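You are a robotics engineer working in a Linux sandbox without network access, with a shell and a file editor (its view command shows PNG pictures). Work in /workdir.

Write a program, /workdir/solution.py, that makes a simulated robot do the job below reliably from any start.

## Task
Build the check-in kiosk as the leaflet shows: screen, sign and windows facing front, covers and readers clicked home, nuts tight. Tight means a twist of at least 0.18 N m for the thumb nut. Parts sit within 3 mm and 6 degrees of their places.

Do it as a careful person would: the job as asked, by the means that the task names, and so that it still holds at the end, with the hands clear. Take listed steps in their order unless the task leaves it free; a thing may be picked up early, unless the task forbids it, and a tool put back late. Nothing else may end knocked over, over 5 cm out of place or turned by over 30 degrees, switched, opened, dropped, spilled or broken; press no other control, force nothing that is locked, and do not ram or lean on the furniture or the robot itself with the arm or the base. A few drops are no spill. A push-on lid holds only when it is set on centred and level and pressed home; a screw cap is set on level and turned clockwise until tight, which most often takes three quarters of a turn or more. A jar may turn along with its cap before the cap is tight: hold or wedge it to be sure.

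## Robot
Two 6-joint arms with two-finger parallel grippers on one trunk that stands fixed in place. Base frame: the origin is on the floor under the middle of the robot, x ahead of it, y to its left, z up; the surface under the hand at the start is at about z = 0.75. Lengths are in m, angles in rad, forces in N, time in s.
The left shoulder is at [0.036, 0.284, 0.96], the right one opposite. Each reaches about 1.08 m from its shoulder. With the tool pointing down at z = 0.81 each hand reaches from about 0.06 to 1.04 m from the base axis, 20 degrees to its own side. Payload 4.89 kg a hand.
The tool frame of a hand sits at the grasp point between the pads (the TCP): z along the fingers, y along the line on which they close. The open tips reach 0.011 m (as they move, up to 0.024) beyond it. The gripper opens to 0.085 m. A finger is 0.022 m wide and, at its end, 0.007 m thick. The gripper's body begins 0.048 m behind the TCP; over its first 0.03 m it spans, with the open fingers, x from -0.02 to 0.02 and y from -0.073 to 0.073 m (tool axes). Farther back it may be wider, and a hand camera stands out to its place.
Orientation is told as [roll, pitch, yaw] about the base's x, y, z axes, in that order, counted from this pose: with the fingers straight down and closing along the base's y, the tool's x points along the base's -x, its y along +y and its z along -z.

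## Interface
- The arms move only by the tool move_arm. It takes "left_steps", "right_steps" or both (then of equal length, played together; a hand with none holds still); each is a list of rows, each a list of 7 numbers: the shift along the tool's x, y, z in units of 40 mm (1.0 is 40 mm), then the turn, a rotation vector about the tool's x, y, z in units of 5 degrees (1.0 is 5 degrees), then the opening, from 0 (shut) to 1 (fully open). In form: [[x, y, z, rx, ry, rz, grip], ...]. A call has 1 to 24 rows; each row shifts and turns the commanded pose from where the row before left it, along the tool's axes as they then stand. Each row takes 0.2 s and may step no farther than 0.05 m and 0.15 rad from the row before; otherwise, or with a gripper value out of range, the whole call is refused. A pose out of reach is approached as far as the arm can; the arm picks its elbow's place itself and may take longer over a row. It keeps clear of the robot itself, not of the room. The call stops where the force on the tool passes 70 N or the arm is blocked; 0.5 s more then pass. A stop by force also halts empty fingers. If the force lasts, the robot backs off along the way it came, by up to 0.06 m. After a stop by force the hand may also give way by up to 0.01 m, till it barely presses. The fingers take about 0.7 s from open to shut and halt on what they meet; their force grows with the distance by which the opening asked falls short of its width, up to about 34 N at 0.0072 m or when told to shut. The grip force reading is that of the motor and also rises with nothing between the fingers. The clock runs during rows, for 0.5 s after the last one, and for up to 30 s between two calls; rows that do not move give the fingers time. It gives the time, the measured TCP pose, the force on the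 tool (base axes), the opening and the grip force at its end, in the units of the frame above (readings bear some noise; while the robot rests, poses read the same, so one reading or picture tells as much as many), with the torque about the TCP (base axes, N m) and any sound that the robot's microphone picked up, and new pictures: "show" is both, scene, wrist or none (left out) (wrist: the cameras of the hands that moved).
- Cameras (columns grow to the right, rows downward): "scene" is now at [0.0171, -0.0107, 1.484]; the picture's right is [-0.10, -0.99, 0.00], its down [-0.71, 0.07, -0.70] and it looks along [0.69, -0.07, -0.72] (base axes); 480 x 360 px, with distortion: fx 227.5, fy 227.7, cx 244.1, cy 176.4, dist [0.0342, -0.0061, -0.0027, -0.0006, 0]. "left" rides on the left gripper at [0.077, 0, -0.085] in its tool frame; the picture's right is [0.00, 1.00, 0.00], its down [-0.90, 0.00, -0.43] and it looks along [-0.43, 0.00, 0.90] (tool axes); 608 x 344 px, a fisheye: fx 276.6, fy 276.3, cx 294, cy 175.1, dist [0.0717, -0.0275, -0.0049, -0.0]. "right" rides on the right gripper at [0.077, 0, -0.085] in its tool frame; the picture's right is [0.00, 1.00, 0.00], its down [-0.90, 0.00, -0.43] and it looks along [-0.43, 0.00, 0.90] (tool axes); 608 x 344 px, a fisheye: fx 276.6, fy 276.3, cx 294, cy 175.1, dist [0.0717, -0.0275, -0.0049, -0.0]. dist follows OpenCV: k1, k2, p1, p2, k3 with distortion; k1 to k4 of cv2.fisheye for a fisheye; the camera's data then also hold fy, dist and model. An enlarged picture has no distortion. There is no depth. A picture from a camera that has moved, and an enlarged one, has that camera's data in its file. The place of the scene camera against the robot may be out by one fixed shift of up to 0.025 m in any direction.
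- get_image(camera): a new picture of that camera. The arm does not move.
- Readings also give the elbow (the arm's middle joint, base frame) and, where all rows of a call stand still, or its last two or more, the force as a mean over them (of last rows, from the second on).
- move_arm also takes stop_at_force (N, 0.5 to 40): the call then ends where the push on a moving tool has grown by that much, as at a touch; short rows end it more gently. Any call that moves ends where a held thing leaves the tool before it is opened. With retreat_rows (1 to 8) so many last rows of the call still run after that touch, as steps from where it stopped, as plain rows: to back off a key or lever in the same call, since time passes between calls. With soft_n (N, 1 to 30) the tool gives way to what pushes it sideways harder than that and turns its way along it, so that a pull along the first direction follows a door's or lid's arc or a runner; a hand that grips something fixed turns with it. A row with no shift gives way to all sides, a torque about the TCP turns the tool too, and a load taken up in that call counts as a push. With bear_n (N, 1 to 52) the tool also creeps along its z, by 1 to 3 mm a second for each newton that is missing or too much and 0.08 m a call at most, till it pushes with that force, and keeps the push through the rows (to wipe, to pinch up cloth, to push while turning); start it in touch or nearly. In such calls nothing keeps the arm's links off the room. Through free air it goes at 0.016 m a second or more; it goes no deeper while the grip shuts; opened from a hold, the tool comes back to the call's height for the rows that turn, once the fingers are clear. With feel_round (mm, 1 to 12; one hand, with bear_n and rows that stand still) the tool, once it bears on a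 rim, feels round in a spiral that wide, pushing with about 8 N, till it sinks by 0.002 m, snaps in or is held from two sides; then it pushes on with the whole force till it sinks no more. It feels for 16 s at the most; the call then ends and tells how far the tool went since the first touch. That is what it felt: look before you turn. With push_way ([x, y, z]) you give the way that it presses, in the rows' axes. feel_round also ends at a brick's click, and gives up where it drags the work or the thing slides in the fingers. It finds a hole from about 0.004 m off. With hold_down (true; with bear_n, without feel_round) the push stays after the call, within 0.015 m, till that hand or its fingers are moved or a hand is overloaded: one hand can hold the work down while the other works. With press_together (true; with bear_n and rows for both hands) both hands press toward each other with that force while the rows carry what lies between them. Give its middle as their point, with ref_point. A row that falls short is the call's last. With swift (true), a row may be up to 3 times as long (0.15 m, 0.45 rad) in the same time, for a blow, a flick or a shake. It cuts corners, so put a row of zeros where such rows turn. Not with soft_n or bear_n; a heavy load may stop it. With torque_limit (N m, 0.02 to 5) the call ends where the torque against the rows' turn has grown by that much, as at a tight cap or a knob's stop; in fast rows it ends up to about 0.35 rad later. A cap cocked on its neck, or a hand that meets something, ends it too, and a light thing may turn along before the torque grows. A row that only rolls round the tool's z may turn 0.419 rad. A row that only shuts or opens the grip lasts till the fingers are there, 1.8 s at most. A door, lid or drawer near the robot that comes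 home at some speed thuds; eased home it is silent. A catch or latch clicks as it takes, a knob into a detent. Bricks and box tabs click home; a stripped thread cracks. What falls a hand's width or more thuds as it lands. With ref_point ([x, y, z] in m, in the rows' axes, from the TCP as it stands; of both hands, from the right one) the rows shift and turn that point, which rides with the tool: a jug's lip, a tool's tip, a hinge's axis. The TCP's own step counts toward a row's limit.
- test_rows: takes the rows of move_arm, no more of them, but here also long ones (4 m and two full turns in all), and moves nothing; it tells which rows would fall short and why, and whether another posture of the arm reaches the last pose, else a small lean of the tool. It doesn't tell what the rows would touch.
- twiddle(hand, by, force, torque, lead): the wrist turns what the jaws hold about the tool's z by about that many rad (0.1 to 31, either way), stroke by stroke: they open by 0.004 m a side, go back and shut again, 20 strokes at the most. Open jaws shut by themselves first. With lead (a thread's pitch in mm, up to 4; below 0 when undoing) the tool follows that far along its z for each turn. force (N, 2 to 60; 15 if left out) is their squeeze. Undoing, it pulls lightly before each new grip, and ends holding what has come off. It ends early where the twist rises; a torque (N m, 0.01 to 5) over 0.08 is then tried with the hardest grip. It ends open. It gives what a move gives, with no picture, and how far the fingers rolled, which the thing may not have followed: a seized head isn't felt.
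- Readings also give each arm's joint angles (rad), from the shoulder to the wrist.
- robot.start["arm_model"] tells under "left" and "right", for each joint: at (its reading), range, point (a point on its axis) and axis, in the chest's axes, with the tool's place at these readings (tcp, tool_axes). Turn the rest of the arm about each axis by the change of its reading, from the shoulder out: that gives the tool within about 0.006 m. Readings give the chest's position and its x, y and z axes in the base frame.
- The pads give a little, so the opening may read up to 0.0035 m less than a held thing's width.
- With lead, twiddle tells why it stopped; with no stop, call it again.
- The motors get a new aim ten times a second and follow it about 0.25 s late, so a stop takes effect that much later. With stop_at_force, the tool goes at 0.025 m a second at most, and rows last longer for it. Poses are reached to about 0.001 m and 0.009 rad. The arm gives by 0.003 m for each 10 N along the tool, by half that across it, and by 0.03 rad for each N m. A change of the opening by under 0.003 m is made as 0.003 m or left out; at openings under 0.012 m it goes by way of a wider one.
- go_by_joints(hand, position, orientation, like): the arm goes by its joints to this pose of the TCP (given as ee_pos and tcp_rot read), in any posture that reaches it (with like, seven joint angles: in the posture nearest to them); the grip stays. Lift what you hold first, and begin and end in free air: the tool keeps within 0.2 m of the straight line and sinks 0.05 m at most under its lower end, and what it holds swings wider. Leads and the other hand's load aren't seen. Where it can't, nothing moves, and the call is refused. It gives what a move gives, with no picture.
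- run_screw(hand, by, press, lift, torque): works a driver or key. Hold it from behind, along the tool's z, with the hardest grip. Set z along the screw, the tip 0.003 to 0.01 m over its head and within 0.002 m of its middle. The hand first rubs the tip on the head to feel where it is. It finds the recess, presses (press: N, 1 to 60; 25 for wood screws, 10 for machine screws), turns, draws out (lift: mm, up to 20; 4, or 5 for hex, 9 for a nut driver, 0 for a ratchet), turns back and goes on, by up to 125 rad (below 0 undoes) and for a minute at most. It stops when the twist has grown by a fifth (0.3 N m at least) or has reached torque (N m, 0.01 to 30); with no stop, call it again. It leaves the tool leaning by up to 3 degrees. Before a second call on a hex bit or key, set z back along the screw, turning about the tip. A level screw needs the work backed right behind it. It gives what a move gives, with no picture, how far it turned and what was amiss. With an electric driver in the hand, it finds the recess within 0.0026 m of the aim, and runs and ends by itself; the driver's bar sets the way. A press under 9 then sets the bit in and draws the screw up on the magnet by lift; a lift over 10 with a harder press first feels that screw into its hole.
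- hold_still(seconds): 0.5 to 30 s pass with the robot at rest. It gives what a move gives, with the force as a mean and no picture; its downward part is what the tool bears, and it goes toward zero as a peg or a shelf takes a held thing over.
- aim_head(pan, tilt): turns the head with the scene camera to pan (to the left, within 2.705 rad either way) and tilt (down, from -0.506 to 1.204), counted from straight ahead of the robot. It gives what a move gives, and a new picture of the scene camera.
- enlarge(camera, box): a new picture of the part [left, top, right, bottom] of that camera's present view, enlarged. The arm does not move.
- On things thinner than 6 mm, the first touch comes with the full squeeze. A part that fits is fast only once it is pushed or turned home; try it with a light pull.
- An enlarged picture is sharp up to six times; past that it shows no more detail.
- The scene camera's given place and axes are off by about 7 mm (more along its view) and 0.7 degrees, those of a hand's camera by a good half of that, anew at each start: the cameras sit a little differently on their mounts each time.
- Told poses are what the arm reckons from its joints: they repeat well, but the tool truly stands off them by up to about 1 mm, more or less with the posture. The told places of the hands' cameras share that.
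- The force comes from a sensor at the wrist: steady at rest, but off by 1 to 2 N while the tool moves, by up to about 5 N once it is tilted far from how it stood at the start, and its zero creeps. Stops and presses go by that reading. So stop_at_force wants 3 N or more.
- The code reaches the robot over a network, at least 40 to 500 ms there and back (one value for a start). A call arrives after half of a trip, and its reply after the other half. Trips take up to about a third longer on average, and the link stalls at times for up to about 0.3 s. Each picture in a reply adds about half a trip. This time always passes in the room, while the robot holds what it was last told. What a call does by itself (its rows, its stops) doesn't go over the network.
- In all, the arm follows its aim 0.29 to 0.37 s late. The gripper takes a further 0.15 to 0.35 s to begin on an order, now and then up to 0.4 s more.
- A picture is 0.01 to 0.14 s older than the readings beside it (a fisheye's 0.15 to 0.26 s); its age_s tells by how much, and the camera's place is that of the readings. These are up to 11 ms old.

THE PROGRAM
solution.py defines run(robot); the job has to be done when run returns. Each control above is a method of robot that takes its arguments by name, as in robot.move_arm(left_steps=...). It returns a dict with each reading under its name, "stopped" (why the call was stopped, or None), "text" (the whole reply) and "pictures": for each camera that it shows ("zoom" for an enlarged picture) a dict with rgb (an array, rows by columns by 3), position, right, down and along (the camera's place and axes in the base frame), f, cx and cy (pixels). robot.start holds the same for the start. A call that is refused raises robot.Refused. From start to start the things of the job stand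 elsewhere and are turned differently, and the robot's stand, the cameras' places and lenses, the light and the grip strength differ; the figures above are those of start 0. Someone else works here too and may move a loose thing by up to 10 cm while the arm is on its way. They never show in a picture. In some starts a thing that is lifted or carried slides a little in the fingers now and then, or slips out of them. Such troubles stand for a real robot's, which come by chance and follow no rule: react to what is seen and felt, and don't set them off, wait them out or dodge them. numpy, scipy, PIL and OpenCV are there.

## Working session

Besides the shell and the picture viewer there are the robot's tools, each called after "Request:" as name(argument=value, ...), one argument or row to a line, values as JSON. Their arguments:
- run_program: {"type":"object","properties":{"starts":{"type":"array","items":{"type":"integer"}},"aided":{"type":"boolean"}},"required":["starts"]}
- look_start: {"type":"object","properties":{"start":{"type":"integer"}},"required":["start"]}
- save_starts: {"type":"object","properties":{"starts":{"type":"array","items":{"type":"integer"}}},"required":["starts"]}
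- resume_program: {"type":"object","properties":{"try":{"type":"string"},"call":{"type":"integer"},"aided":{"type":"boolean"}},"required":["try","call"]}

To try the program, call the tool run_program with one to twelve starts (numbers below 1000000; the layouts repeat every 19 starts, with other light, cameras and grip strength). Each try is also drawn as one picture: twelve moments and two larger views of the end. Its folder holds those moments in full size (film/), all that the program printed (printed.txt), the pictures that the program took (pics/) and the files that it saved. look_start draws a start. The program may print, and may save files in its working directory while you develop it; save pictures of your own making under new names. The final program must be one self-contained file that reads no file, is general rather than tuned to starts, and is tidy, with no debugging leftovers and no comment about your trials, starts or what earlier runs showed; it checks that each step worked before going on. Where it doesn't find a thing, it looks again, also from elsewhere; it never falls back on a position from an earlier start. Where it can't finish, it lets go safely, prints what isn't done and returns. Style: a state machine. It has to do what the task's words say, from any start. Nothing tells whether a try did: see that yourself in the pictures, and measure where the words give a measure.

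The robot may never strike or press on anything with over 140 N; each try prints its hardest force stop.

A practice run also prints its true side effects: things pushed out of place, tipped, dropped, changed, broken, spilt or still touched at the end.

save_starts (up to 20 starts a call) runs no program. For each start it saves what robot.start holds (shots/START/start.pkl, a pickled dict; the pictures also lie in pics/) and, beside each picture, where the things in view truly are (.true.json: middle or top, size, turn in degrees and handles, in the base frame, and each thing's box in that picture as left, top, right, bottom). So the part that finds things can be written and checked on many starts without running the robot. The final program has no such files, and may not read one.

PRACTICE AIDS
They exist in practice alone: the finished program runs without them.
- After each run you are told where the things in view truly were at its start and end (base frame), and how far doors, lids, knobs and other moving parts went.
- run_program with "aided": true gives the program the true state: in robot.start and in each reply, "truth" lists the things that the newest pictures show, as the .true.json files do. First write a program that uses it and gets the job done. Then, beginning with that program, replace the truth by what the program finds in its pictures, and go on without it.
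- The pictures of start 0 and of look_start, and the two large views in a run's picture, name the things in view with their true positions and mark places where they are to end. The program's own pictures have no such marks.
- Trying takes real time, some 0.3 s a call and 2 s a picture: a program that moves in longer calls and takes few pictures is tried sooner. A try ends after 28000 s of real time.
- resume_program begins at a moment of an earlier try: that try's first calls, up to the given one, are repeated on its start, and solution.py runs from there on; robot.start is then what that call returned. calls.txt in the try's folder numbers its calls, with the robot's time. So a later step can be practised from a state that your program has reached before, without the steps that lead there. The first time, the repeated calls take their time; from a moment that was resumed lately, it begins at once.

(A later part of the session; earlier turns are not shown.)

```bash
cd /workdir && cat src/e_bench.py src/f_plan.py
```

```text
# ---------------------------------------------------------------- what stands on the table

WORK_AREA = (0.3, -0.8), (1.12, 0.7)  # within reach of either hand
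SHARED_AREA = (0.4, -0.35), (1.0, 0.3)  # within reach of both
TABLE_TOP = Boxes((0.9, 0, TABLE - 0.2), (0.7, 1.0, 0.2))
GLIMPSED, SEEN, WELL_SEEN = 0.33, 0.42, 0.6
BURIED = 0.13


class Thing:
    """A part or a board.

    fumbles: the tool poses that failed to grip it. jams: the ways in which it could not be pushed.
    felt: whether the pads have told on which side it lies.
    """

    def __init__(self, kind, T):
        self.kind, self.pose = kind, T
        self.fumbles, self.jams, self.felt = [], [], False

    @property
    def radius(self):
        """How much a picture of it has to take in."""
        return norm(self.kind.shape.size) / 2 + 0.025

    @property
    def boxes(self):
        return self.kind.shape.solids.at(self.pose)

    @property
    def middle(self):
        return apply(self.pose, self.kind.shape.mid)


class Bench:
    """The base with what is fitted to it, the loose parts, their boards and the leaflet."""

    def __init__(self):
        self.base = None
        self.fitted = []
        self.kiosk = BASE.shape
        self.loose = []
        self.boards = []
        self.safe_ground = None
        self.leaflet = Boxes()

    def add_fitted(self, place):
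        self.fitted.append(place)
        self.kiosk = Shape(BASE.shape.spacing).join(BASE.shape, np.eye(4))
        for fitted in self.fitted:
            self.kiosk.join(fitted.kind.shape, fitted.pose)
        self.kiosk.done()

    def obstacles(self, without=None, scenery=True, kiosk=True):
        """All that is known to stand about; the scenery is the boards with their racks, and the leaflet."""
        boxes = TABLE_TOP + (self.leaflet if scenery else Boxes())
        if kiosk and self.base is not None:
            boxes += self.kiosk.solids.at(self.base)
        for thing in self.loose + self.boards * scenery:
            if thing is not without:
                boxes += thing.boxes
        return boxes

    def beside(self, thing):
        """The obstacles that rise above a thing's foot."""
        return self.obstacles(thing).above(thing.boxes.corners()[:, 2].min() + 3 * MM)

    def mark_ground(self):
        """Takes the ground between the things, as they stand now, for table."""
        corners = self.obstacles()[len(TABLE_TOP + self.leaflet):].corners()
        self.safe_ground = cv2.convexHull(corners[:, :2].astype(np.float32))

    def inland(self, point):
        """How far inside of that ground a point lies."""
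        return cv2.pointPolygonTest(self.safe_ground, (float(point[0]), float(point[1])), True)

    def missing(self, kind):
        wanted = sum(place.kind is kind for place in LEAFLET_STEPS if place not in self.fitted)
        return wanted - sum(thing.kind is kind for thing in self.loose)

    def spot(self, kind, groups, relief, count, tries, before=()):
        """Up to so many new things of a kind, from the likeliest places that nothing known takes up.

        What earlier views, from before the thing went astray, bear out as well counts for little.
        """
        known, found = self.obstacles(), []
        taken = self.obstacles(scenery=False)
        for poses in groups:
            free = (T for _, T in relief.search(kind, poses, 300) if kind.shape.solids.at(T).clearance(taken) > -0.012)
            found += [examine(kind, T, relief.views, known) for T in itertools.islice(free, tries)]
        found = [(score - 0.7 * likelihood(kind, T, before, known), T) for score, T in found if score > GLIMPSED]
        things = []
        for novelty, T in sorted(found, key=lambda entry: -entry[0]):
            thing = Thing(kind, T)
            if novelty > 0.6 * GLIMPSED and len(things) < count and kind.buried(T, taken) < BURIED:
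                things.append(thing)
                taken += thing.boxes
        return things

    def neighbours(self, thing):
        return [other for other in self.loose if other is not thing and other.boxes.clearance(thing.boxes) < 0.025]

    def refit(self, thing, views):
        """Follows a part that may have been jostled, if the views show it well."""
        others = self.obstacles(thing)
        T = locate(thing.kind, thing.pose, views, others)
        if likelihood(thing.kind, T, views, others) > WELL_SEEN and gap(T, thing.pose)[1] < 0.8:
            thing.pose = T

    def spot_parts(self, relief):
        """Adds the parts that are still wanted but not known."""
        for kind in LOOSE_KINDS:
            if self.missing(kind) > 0:
                any_side = kind in (PACK, BLOCK, HOLDER, ORANGE_READER, ROLL)
                self.loose += self.spot(kind, [kind.stances(any_side)], relief, self.missing(kind), 12)

    def spot_leaflet(self, views):
        """Finds the leaflet, which leans back somewhere behind the base."""
        shape, stance = LEAFLET.shape, LEAFLET.resting(rot(X * np.radians(-30)), TABLE + 4 * MM)
        relief = Relief(views, (self.base[0, 3] + 0.1, WORK_AREA[0][1]), np.add(WORK_AREA[1], (0.1, 0)))
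        poses = [fit(shape, T, views, (12, 8, 5, 3), weight=ON_TOP)
                 for _, T in relief.search(LEAFLET, [stance], 16, range(-130, -50))]
        best = max(poses, key=lambda T: agreement(shape, T, views)[0])
        self.leaflet = shape.solids.at(best).grown((0.03, 0.01, 0.01))

    def spot_boards(self, relief):
        """Follows each board from a part that stands in one of its racks, or else looks for the board itself."""
        for kind, racked, at in BOARDS:
            standing = [thing.pose for thing in self.loose if thing.kind is racked and abs(thing.pose[2, 2]) > 0.95]
            poses = [pose((*T[:2, 3], TABLE), rot(Z * heading(T)) @ turn) @ pose(np.multiply(at, -MM))
                     for T in standing for turn in HALF_TURN]
            if not poses:
                poses = [T for _, T in relief.search(kind, [kind.resting(np.eye(3))], 16)
                         if all(gap(T, board.pose)[0] > kind.shape.size[0] for board in self.boards)]
            others = self.obstacles()
            poses = [fit(kind.shape, T, relief.views, (6, 4, 3, 2), others, ON_TOP) for T in poses]
            poses.sort(key=lambda T: -agreement(kind.shape, T, relief.views, others)[0])
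            self.boards += [Thing(kind, T) for T in poses[:1]]


# ---------------------------------------------------------------- planning grasps and moves

STEEPEST = np.radians(62)
RISE = 0.045
MARGIN = 0.025
BACK_OFF = 0.06
MAKESHIFT = 1.5
RUN_UP = 0.004
LOW_THINGS = TABLE + 0.075
WAYS_OUT = [0.008 * unit(way) for way in itertools.product((0, -1, 1), (0, -1, 1), (1, 0)) if any(way)]


def way_up(tool):
    """The direction nearest to straight up in which a thing slides out from between the pads."""
    return unit(Z - tool[2, 1] * tool[:3, 1])


@functools.cache
def grasps(kind):
    """Tool poses in the part's own frame, with the width between the pads and how poor the hold is."""
    pad = np.mgrid[-10:11:2, 0:1, -36:0:2].reshape(3, -1).T * MM
    solids, seen, found = kind.shape.solids, set(), []
    for (along, height, axis, width, makeshift), sign in itertools.product(kind.grips, (1, -1)):
        y, width, centre = sign * axis, width * MM, np.array([along, 0, height]) * MM
        palm, holds = hand_boxes(width + 6 * MM), []
        for degrees in np.arange(0, 360, 15 if along else 7.5):
            z = rot(y * np.radians(degrees)) @ (Y if axis[2] else -Z)
            axes = np.c_[np.cross(y, z), y, z]
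            twins = {tuple(np.round(S @ pose(centre, axes), 3).ravel() + 0) for S in kind.same}
            if twins & seen:
                continue
            seen |= twins
            for aside, bite in itertools.product((0, -5, 5, -10, 10, -16, 16), (13, 9, 5, 2, -1, -4)):
                tips = pose(centre + axes @ (aside * MM, 0, bite * MM), axes)
                touching = min(kind.holds(apply(tips, pad + side * (width / 2 - 1.5 * MM))).sum() for side in (Y, -Y))
                tool = tips @ pose(-tip_reach(width) * Z)
                if touching > 12 and palm.at(tool).clearance(solids, 0.01) > 2 * MM:
                    holds.append((touching, tool, width, 25 / touching + 0.03 * abs(aside) + MAKESHIFT * makeshift))
        enough = min(28, 0.35 * max((hold[0] for hold in holds), default=0))
        found += [hold[1:] for hold in holds if hold[0] >= enough]
    return tuple(np.array(column) for column in zip(*found))


class Stop:
    """One end of a move: a pose of the part, and what it costs each hand to hold it there.

    The hand comes and goes along the way up; it needs that much rise, opens by that much, and keeps above the floor.
    """

    def __init__(self, kind, T, obstacles, rise=RISE, opening=0.012, steepest=STEEPEST, poorest=np.inf, floor=TABLE):
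        self.kind, self.pose, self.rise, self.opening = kind, T, rise, opening
        self.obstacles = obstacles
        tools, self.widths, self.poorness = grasps(kind)
        self.tools = T @ kind.same[:, None] @ tools
        tilt = np.arccos(np.clip(-self.tools[..., 2, 2], -1, 1))
        level = np.abs(self.tools[..., 2, 1]) < 0.72
        x, y, z, height = np.moveaxis(self.tools[..., 2, :], -1, 0)
        tips = height + z * tip_reach(self.widths + opening) - 0.011 * np.abs(x) - self.widths / 2 * np.abs(y)
        usable = (tilt <= steepest) & level & (self.poorness < poorest) & (tips > floor + 0.5 * MM)
        self.tilt_cost = np.where(usable, 0.8 * tilt + tilt ** 2, np.inf)
        self.least = self.tilt_cost.min(0)
        self.known = {}

    def rule_out(self, fumbles):
        """Drops the tool poses that are much like two of those that have failed."""
        y, z, place = (self.tools[..., :3, k] for k in (1, 2, 3))
        failures = sum((np.abs(y @ T[:3, 1]) > 0.9) & (z @ T[:3, 2] > 0.95) & (norm(place - T[:3, 3], axis=2) < 0.02)
                       for T in fumbles)
        self.tilt_cost = np.where(failures > 1, np.inf, self.tilt_cost)
        self.least = self.tilt_cost.min(0)

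    def hold(self, arm, n):
        """The cost of holding the part here with grasp n, and the tool's pose for it."""
        if (arm, n) not in self.known:
            options = []
            for s in np.flatnonzero(np.isfinite(self.tilt_cost[:, n])):
                tool = self.tools[s, n]
                ends = [arm.joints(T) for T in (tool, shifted(tool, way_up(tool) * self.rise))]
                if all(joints and abs(joints["roll"]) < ROLL_LIMIT for joints in ends):
                    strain = 8 * max(max(joints["stretch"] for joints in ends) - 0.77, 0)
                    options.append((self.tilt_cost[s, n] + strain + 0.02 * ends[0]["roll"] ** 2, s))
            best = (np.inf, None)
            for cost, s in sorted(options):
                if cost < best[0]:
                    cost += self._crowding(arm, self.tools[s, n], self.widths[n])
                    best = min(best, (cost, self.tools[s, n]), key=lambda entry: entry[0])
            self.known[arm, n] = best
        return self.known[arm, n]

    def choices(self, arm):
        """The best hold of each sort, as its cost, its grasp and the tool's pose in the part's frame."""
        best = {}
        for n in np.argsort(self.poorness + self.least)[:np.isfinite(self.least).sum()]:
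            tool = grasps(self.kind)[0][n]
            sort = (*np.round(2 * tool[:3, 1:3].ravel()), round(tool[0, 3] / 0.012))
            if sort not in best:
                cost, tool = self.hold(arm, n)
                if tool is not None:
                    best[sort] = cost + self.poorness[n], n, inv(self.pose) @ tool
        return list(best.values())

    def easiest(self, arms):
        """Works out what each grasp truly costs at the least; gives that of the best one."""
        for n in np.flatnonzero(np.isfinite(self.least)):
            self.least[n] = min(self.hold(arm, n)[0] for arm in arms)
        return (self.least + self.poorness).min()

    def _crowding(self, arm, tool, width):
        """What it costs that the hand comes close to other things on its way in; infinite if too close."""
        hand = hand_boxes(width + self.opening)
        tips = np.arange(len(hand)) < 8
        room = 0.01
        for height in np.arange(0, self.rise, 0.012):
            boxes = hand.at(shifted(tool, way_up(tool) * height))
            room = min(room, boxes[~tips].clearance(self.obstacles, 0.01),
                       boxes[tips].clearance(self.obstacles, 0.01) + 3 * MM)
            if room < 4 * MM:
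                return np.inf
        if arm.link_boxes(tool).clearance(self.obstacles + arm.other.body(arm.other.parked)) < 0.01:
            return np.inf
        return 0.8 * (1 - room / 0.01) ** 2 / 0.36


class Move:
    """One hand's carrying of a part from one stop to another; in a sequel the other hand takes it on."""

    def __init__(self, cost, arm, n, start, end, sequel=None):
        self.cost, self.arm, self.n, self.start, self.end, self.sequel = cost, arm, n, start, end, sequel
        self.width = start.widths[n]
        self.pick, self.put = start.hold(arm, n)[1], end.hold(arm, n)[1]


def best_move(start, end, arms, patience=1500):
    """The cheapest move between two stops among so many of the most promising grasps, or None."""
    poorness = start.poorness
    bounds = poorness + start.least + end.least
    best = None
    for n in np.argsort(bounds)[:patience]:
        for arm, reluctance in zip(arms, (0, 0.25)):
            limit = best.cost - 0.02 if best else np.inf
            if bounds[n] >= limit:
                return best
            if bounds[n] + reluctance >= limit:
                continue
            cost = poorness[n] + reluctance + end.hold(arm, n)[0]
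            if cost + start.least[n] < limit and cost + start.hold(arm, n)[0] < limit:
                best = Move(cost + start.hold(arm, n)[0], arm, n, start, end)
    return best


def backed_off(tool, by=BACK_OFF):
    return tool @ pose(-by * Z)


def share(shape, tools, widths):
    """Whether two hands can hold a part together like this, and each let go of it and draw back."""
    if not 0.8 < angle(tools[0][:3, 2], tools[1][:3, 2]) < 2.7:
        return False
    for (own, width), (other, its_width) in itertools.permutations(zip(tools, widths)):
        hand, holding = hand_boxes(width + 0.016), hand_boxes(its_width).at(other)
        for by in np.linspace(0, BACK_OFF, 5):
            leaving = hand.at(backed_off(own, by))
            if leaving.clearance(holding, 0.01) < 7 * MM or leaving.clearance(shape.solids, 0.01) < 3 * MM:
                return False
    return True


def meeting(shape, arms, tools, obstacles, base):
    """The cost and the part's pose where two hands that share it like this come together most easily."""
    down, across = unit(tools[0][:3, 2] + tools[1][:3, 2]), unit(tools[0][:3, 2] - tools[1][:3, 2])
    inward = Y * arms[0].mirror[1]
    level = np.c_[np.cross(-Z, inward), inward, -Z] @ np.c_[np.cross(down, across), across, down].T
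    options = []
    for x, y, z, yaw, lean, tip in itertools.product((-0.06, -0.12), (0, -0.19, 0.19), (0.14, 0.22, 0.3),
                                                     (0, -0.6, 0.6), (0, -0.4), (0, -0.35, 0.35)):
        axes = rot(Z * yaw) @ rot(Y * lean) @ rot(X * tip) @ level
        cost = (abs(yaw) + abs(lean) + abs(tip)) / 3 + 2 * (z - x - 0.2)
        options.append((cost, pose(base[:3, 3] + (x, y, z) - axes @ shape.mid, axes)))
    for cost, T in sorted(options, key=lambda option: option[0]):
        ends = [(arm, T @ tool) for arm, tool in zip(arms, tools)]
        if all(arm.reaches(at, -0.2) and arm.reaches(backed_off(at), -0.2) for arm, at in ends):
            bodies = [arm.body(at, FULL_OPEN) for arm, at in ends]
            room = [(bodies[0] + bodies[1] + shape.solids.at(T)).clearance(obstacles, 0.05)]
            room += [arm.link_boxes(at).clearance(body, 0.05) for (arm, at), body in zip(ends, bodies[::-1])]
            if min(room) > 0.04:
                return cost, T
    return np.inf, None


def best_handover(start, end, arms, base):
    """Two moves that meet in the air, where one hand takes the part from the other."""
    kind, pairs, best = start.kind, [], None
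    for giver, reluctance in zip(arms, (0, 0.25)):
        for (cost, n, give), (more, m, take) in itertools.product(start.choices(giver), end.choices(giver.other)):
            pairs += [(cost + 2 * more + reluctance, giver, n, m, (give, S @ take)) for S in kind.same]
    for cost, giver, n, m, tools in sorted(pairs, key=lambda pair: pair[0]):
        if best and cost > best.cost - 0.4:
            break
        if share(kind.shape, tools, start.widths[[n, m]]):
            more, T = meeting(kind.shape, (giver, giver.other), tools, start.obstacles, base)
            if cost + more < (best.cost if best else np.inf):
                air = Stop(kind, T, start.obstacles, rise=0)
                air.known = {(giver, n): (0, T @ tools[0]), (giver.other, m): (0, T @ tools[1])}
                best = Move(cost + more, giver, n, start, air, Move(0, giver.other, m, air, end))
    return best


def free_spots(bench, thing):
    """Places on the boards with room round them, the roomiest and nearest first."""
    standing = bench.obstacles(thing).above(TABLE + BOARD + 4 * MM)
    grid = np.mgrid[-75:76:15, -105:106:15, 20:21].reshape(3, -1).T * MM
    spots = []
    for board in bench.boards:
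        points = apply(board.pose, grid)
        room = np.minimum(-standing.depth(points).max(1), 0.11)
        merit = room - 0.05 * norm(points - thing.middle, axis=1)
        for _ in range(2):
            k = merit.argmax()
            spots.append((merit[k], (*points[k, :2], 0)))
            merit[norm(points - points[k], axis=1) < 0.06] = -1
    return [spot for _, spot in sorted(spots, reverse=True)]


def layovers(bench, thing, rests):
    """For each free spot, the stops at which the part rests there on one of these sides."""
    kind, others = thing.kind, bench.obstacles(thing)
    for spot in free_spots(bench, thing):
        poses = [shifted(turned(Z, yaw) @ kind.resting(R, TABLE + BOARD), spot)
                 for R in rests for yaw in range(0, 360, 45)]
        yield [Stop(kind, T, others, floor=TABLE + BOARD) for T in poses
               if kind.shape.solids.at(shifted(T, 0.01 * Z)).clearance(others) > 0.008]


def seat(bench, thing, place, shift=0 * Z):
    """The stop at which a part is fitted, with the kiosk where it is or so far from there."""
    base = shifted(bench.base, shift)
    others = bench.obstacles(thing, kiosk=False) + bench.kiosk.solids.at(base)
    return Stop(thing.kind, base @ place.pose, others, place.depth + 0.025, 0.007,
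                0.02 if thing.kind is NUT else STEEPEST, MAKESHIFT)


def plan_move(bench, thing, goal, arms):
    """The next move toward the goal, and whether it is the last: straight there, or to where it is gripped anew."""
    kind, others = thing.kind, bench.obstacles(thing)
    half_in = norm((thing.middle - apply(goal.pose, kind.shape.mid))[:2]) < 0.01
    start = Stop(kind, thing.pose, others, max(RISE, goal.rise * half_in), 0.007 if half_in else 0.012)
    start.rule_out(thing.fumbles)
    direct = best_move(start, goal, arms, 500)
    if not direct and goal.easiest(arms) + start.easiest(arms) == np.inf:
        return None, False
    if direct := direct or best_move(start, goal, arms):
        return direct, True
    for stops in layovers(bench, thing, [R for R in kind.rests() if kind.steady(R)]):
        firsts = [move for stop in stops if (move := best_move(start, stop, arms, 150))]
        ahead, patience = {goal: 0}, 150
        while firsts and ahead:
            onward = {stop: [move.cost + rest for end, rest in ahead.items()
                             if (move := best_move(stop, end, arms, patience))] for stop in stops}
            ahead, patience = {stop: min(costs) for stop, costs in onward.items() if costs}, 30
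            if routes := [move for move in firsts if move.end in ahead]:
                return min(routes, key=lambda move: move.cost + ahead[move.end]), False
            stops = [stop for stop in stops if stop not in ahead]
    return best_handover(start, goal, arms, bench.base), False


def plan_aside(bench, thing, move):
    """A move with the same hold that takes the part back, or if it came through the air, to a free spot."""
    stops = [move.start] if move.start.rise else itertools.chain(*layovers(bench, thing, [np.eye(3)]))
    stop = next((stop for stop in stops if stop.hold(move.arm, move.n)[1] is not None), move.end)
    return Move(0, move.arm, move.n, move.start, stop)


def free_shifts(bench, thing):
    """Shifts of a part over the table that at most graze other things."""
    boxes, standing = thing.boxes, bench.beside(thing)
    tightest = min(boxes.clearance(standing), 2 * MM) - MM
    length = unit(thing.pose[:3, thing.kind.shape.size.argmax()] * (1, 1, 0) + MM * X)
    for way in (rot(Z * k * np.pi / 8) @ length for k in range(16)):
        if any(way @ jam > 0.9 for jam in thing.jams):
            continue
        for far in np.arange(0.01, 0.15, 0.01):
            safe = bench.inland(thing.middle + way * far) > min(bench.inland(thing.middle), 0.01)
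            if not safe or boxes.at(pose(way * far)).clearance(standing) < tightest - 0.03 * far:
                break
            yield way * far


def pushes(bench, thing):
    """Shifts of a hemmed-in part or of a neighbour, those first that make most room for a grip on it."""
    flat = Stop(thing.kind, levelled(thing.kind.shape, thing.pose), Boxes(), steepest=0.6)
    holds = np.argwhere(np.isfinite(flat.tilt_cost))
    hands = [hand_boxes(flat.widths[n] + 0.016).at(flat.tools[s, n]) for s, n in holds[::len(holds) // 60 + 1]]

    def freedom(mover, shift):
        before, mover.pose = mover.pose, shifted(mover.pose, shift)
        others, mover.pose = bench.beside(thing), before
        return sum(hand.at(pose(shift * (mover is thing))).clearance(others, 0.01) > 4 * MM for hand in hands)

    now, found = freedom(thing, 0 * Z), []
    for mover in [thing] + bench.neighbours(thing):
        for shift in free_shifts(bench, mover):
            gain = freedom(mover, shift) - now
            found += [(np.sqrt(gain / len(hands)) - 2 * norm(shift), mover, shift)] if gain > 0 else []
    return [entry[1:] for entry in sorted(found, key=lambda entry: -entry[0])]


def fingers_behind(boxes, points, shift, arms, others, riders=Boxes()):
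    """A hand, and its pose with the shut fingers just behind the boxes, to push them through one of these points.

    The riders move along with the boxes.
    """
    hand, way = hand_boxes(0), unit(shift)
    stroke = [(by, others + riders) for by in np.linspace(RISE * Z, 0 * Z, 3)]
    stroke += [(by, others) for by in np.linspace(0 * Z, shift + RUN_UP * way, 8)]
    leans = [0 * Z] + [axis * lean for lean in (0.4, -0.4, 0.7, -0.7) for axis in (np.cross(Z, way), way)]
    for lean, point, turn in itertools.product(leans, points, QUARTER_TURNS):
        axes = rot(lean) @ np.c_[way, np.cross(way, Z), -Z] @ turn
        first = pose(point, axes) @ pose(-tip_reach(0) * Z)
        while (room := hand.at(first).clearance(boxes)) < RUN_UP:
            first = shifted(first, way * min(room - RUN_UP, -MM))
        for arm in arms:
            poses = ((shifted(first, by), obstacles) for by, obstacles in stroke)
            if all(arm.reaches(T, -0.1) and arm.body(T, 0).clearance(obstacles) > MM for T, obstacles in poses):
                return arm, first
    return None


def plan_push(bench, thing, arms):
    """The part to push, its shift, the hand for it and where that hand begins."""
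    for mover, shift in pushes(bench, thing)[:80]:
        heights = mover.boxes.corners()[:, 2]
        points = [(*mover.middle[:2], z) + aside * MM * np.cross(Z, unit(shift)) for aside in (0, 3, -3)
                  for z in (heights.min() + 2.5 * MM, mover.middle[2] - 4 * MM, heights.max() - 7 * MM)]
        if found := fingers_behind(mover.boxes, points, shift, arms, bench.obstacles(mover)):
            return mover, shift, *found
    return None


def plan_drag(bench, thing, place, arms):
    """A short shift of the kiosk that brings a place within reach, the hand for it and where that hand begins."""
    kiosk, plate, others = bench.kiosk.solids.at(bench.base), BASE.body.at(bench.base), bench.obstacles(kiosk=False)
    options = []
    for turn, far in itertools.product(QUARTER_TURNS, (0.025, 0.04)):
        shift = bench.base[:3, :3] @ turn @ X * far
        if kiosk.at(pose(shift)).clearance(others.above(TABLE + MM)) > 2 * MM:
            cost = seat(bench, thing, place, shift).easiest(arms)
            options += [(cost, shift)] * bool(cost < np.inf)
    for _, shift in sorted(options, key=lambda option: option[0]):
        if found := fingers_behind(plate, plate.mid + [0 * Z, 2 * MM * Z], shift, arms, others, kiosk):
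            return shift, *found
    return None


def plan_path(arm, goal, obstacles, load):
    """Corners of a free way from where the hand is to the goal: out of the crowd, across, and in."""
    hand = hand_boxes(arm.width) + load
    obstacles += arm.other.body()

    def room(T):
        return (hand.at(T) + arm.link_boxes(T)).clearance(obstacles) if arm.reaches(T, 0.05) else -1

    def way_out(T, toward):
        corners, last = [T], None
        for _ in range(25):
            if room(T) > MARGIN and hand.at(T).corners()[:, 2].min() > LOW_THINGS:
                break
            way = max(WAYS_OUT, key=lambda way: room(shifted(T, way)) + way @ (0.25 * Z + 0.1 * toward))
            T = shifted(T, way)
            corners, last = corners[:len(corners) - (way is last)] + [T], way
        return corners

    def raised(T, height, least):
        T = shifted(T, Z * (height - T[2, 3]))
        toward = unit((arm.shoulder - T[:3, 3]) * (1, 1, 0))
        for pull in np.arange(least, 0.25, 0.01):
            if arm.reaches(shifted(T, toward * pull)):
                break
        return shifted(T, toward * pull)

    inward = unit((arm.shoulder - arm.tool[:3, 3]) * (1, 1, 0))
    eased = (shifted(arm.tool, inward * pull) @ turned(Z, roll) for pull in (0, 0.01, 0.03) for roll in (0, 8, -8))
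    first = next((T for T in eased if arm.reaches(T, 0.05)), arm.tool)
    ahead = unit((goal[:3, 3] - first[:3, 3]) * (1, 1, 0)) * bool(len(load))
    out, back = way_out(first, ahead), way_out(goal, -ahead)[::-1]
    start, end = out[-1], back[0]
    heights = np.arange(max(start[2, 3], end[2, 3]), 1.24, 0.025)
    routes = [[]] + [[raised(start, height, 0), raised(end, height, 0)] for height in heights]
    routes += [[raised(start, height, 0), raised(start, height, pull), raised(end, height, pull),
                raised(end, height, 0)] for pull in (0.06, 0.14) for height in heights]
    for margin, route in itertools.product((0.8 * MARGIN, 0.3 * MARGIN), routes):
        legs = (arm.line(A, B, 0.015) for A, B in zip([start] + route, route + [end]))
        if all(room(T) > margin for leg in legs for T in leg):
            return out[np.allclose(first, arm.tool):] + route + back
    return None


def viewpoints(arm, target, sides, obstacles):
    """Free tool poses whose camera sees the target from these sides, in their order."""
    hand, now = hand_boxes(FULL_OPEN), arm.joints(arm.tool)
    ray = CAMERA[:3, :3] @ (0, -np.sin(0.2), np.cos(0.2))
    obstacles += arm.other.body()
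    for side, distance in itertools.product(sides, (0.23, 0.3, 0.37)):
        eye, options = target + side * distance, []
        for yaw in np.radians(np.arange(0, 360, 30)):
            axes = rot(Z * yaw) @ FINGERS_DOWN
            axes = rot(swing(axes @ ray, -side)) @ axes
            T = pose(eye - axes @ CAMERA[:3, 3], axes)
            if arm.reaches(T, -0.1):
                roll = arm.joints(T)["roll"] - (now["roll"] if now else 0)
                options.append((angle(axes[:, 2], -Z) + 0.15 * abs(roll), T))
        for cost, T in sorted(options, key=lambda option: option[0]):
            if cost < 1.3 and (hand.at(T) + arm.link_boxes(T)).clearance(obstacles, 0.04) > 0.03:
                yield T
                break


def open_sides(arm, target, radius, side, obstacles):
    """Directions from the target that nothing screens: that side first, then ever nearer to overhead."""
    easiest = unit(unit((arm.shoulder - target) * (1, 1, 0)) * 0.4 + Z)
    screens = obstacles[obstacles.depth(target[None])[0] < -radius / 4]
    sides = (unit(unit(side) * (1 - blend) + easiest * blend) for blend in (0, 0.25, 0.5, 0.75))
    return [side for side in sides if not screens.hide(target[None], target + 0.25 * side).any()] + [easiest]


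def telling_sides(shape, T, tool, screens):
    """Directions from a held part, those first from which a second camera tells best how it has slid."""
    middle, (x, y, z) = apply(T, shape.mid), tool[:3, :3].T

    def knowledge(eye):
        points, along, _ = shape.outline(apply(inv(T), eye))
        points, along = apply(T, points), along @ T[:3, :3].T
        way = unit(np.cross(along, points - eye))
        J = np.c_[way @ x, way @ z, np.cross(points - middle, way) @ y * 2 / norm(shape.size)]
        J = J[~screens.hide(points, eye).any(1)]
        return J.T @ J

    own = knowledge(apply(tool, CAMERA[:3, 3]))
    sides = [unit(rot(Z * k * np.pi / 8) @ X + rise * Z) for k in range(16) for rise in (0.45, 0.8, 1.3)]
    return sorted(sides, key=lambda side: -np.linalg.eigvalsh(0.3 * own + knowledge(middle + 0.27 * side))[0])
```

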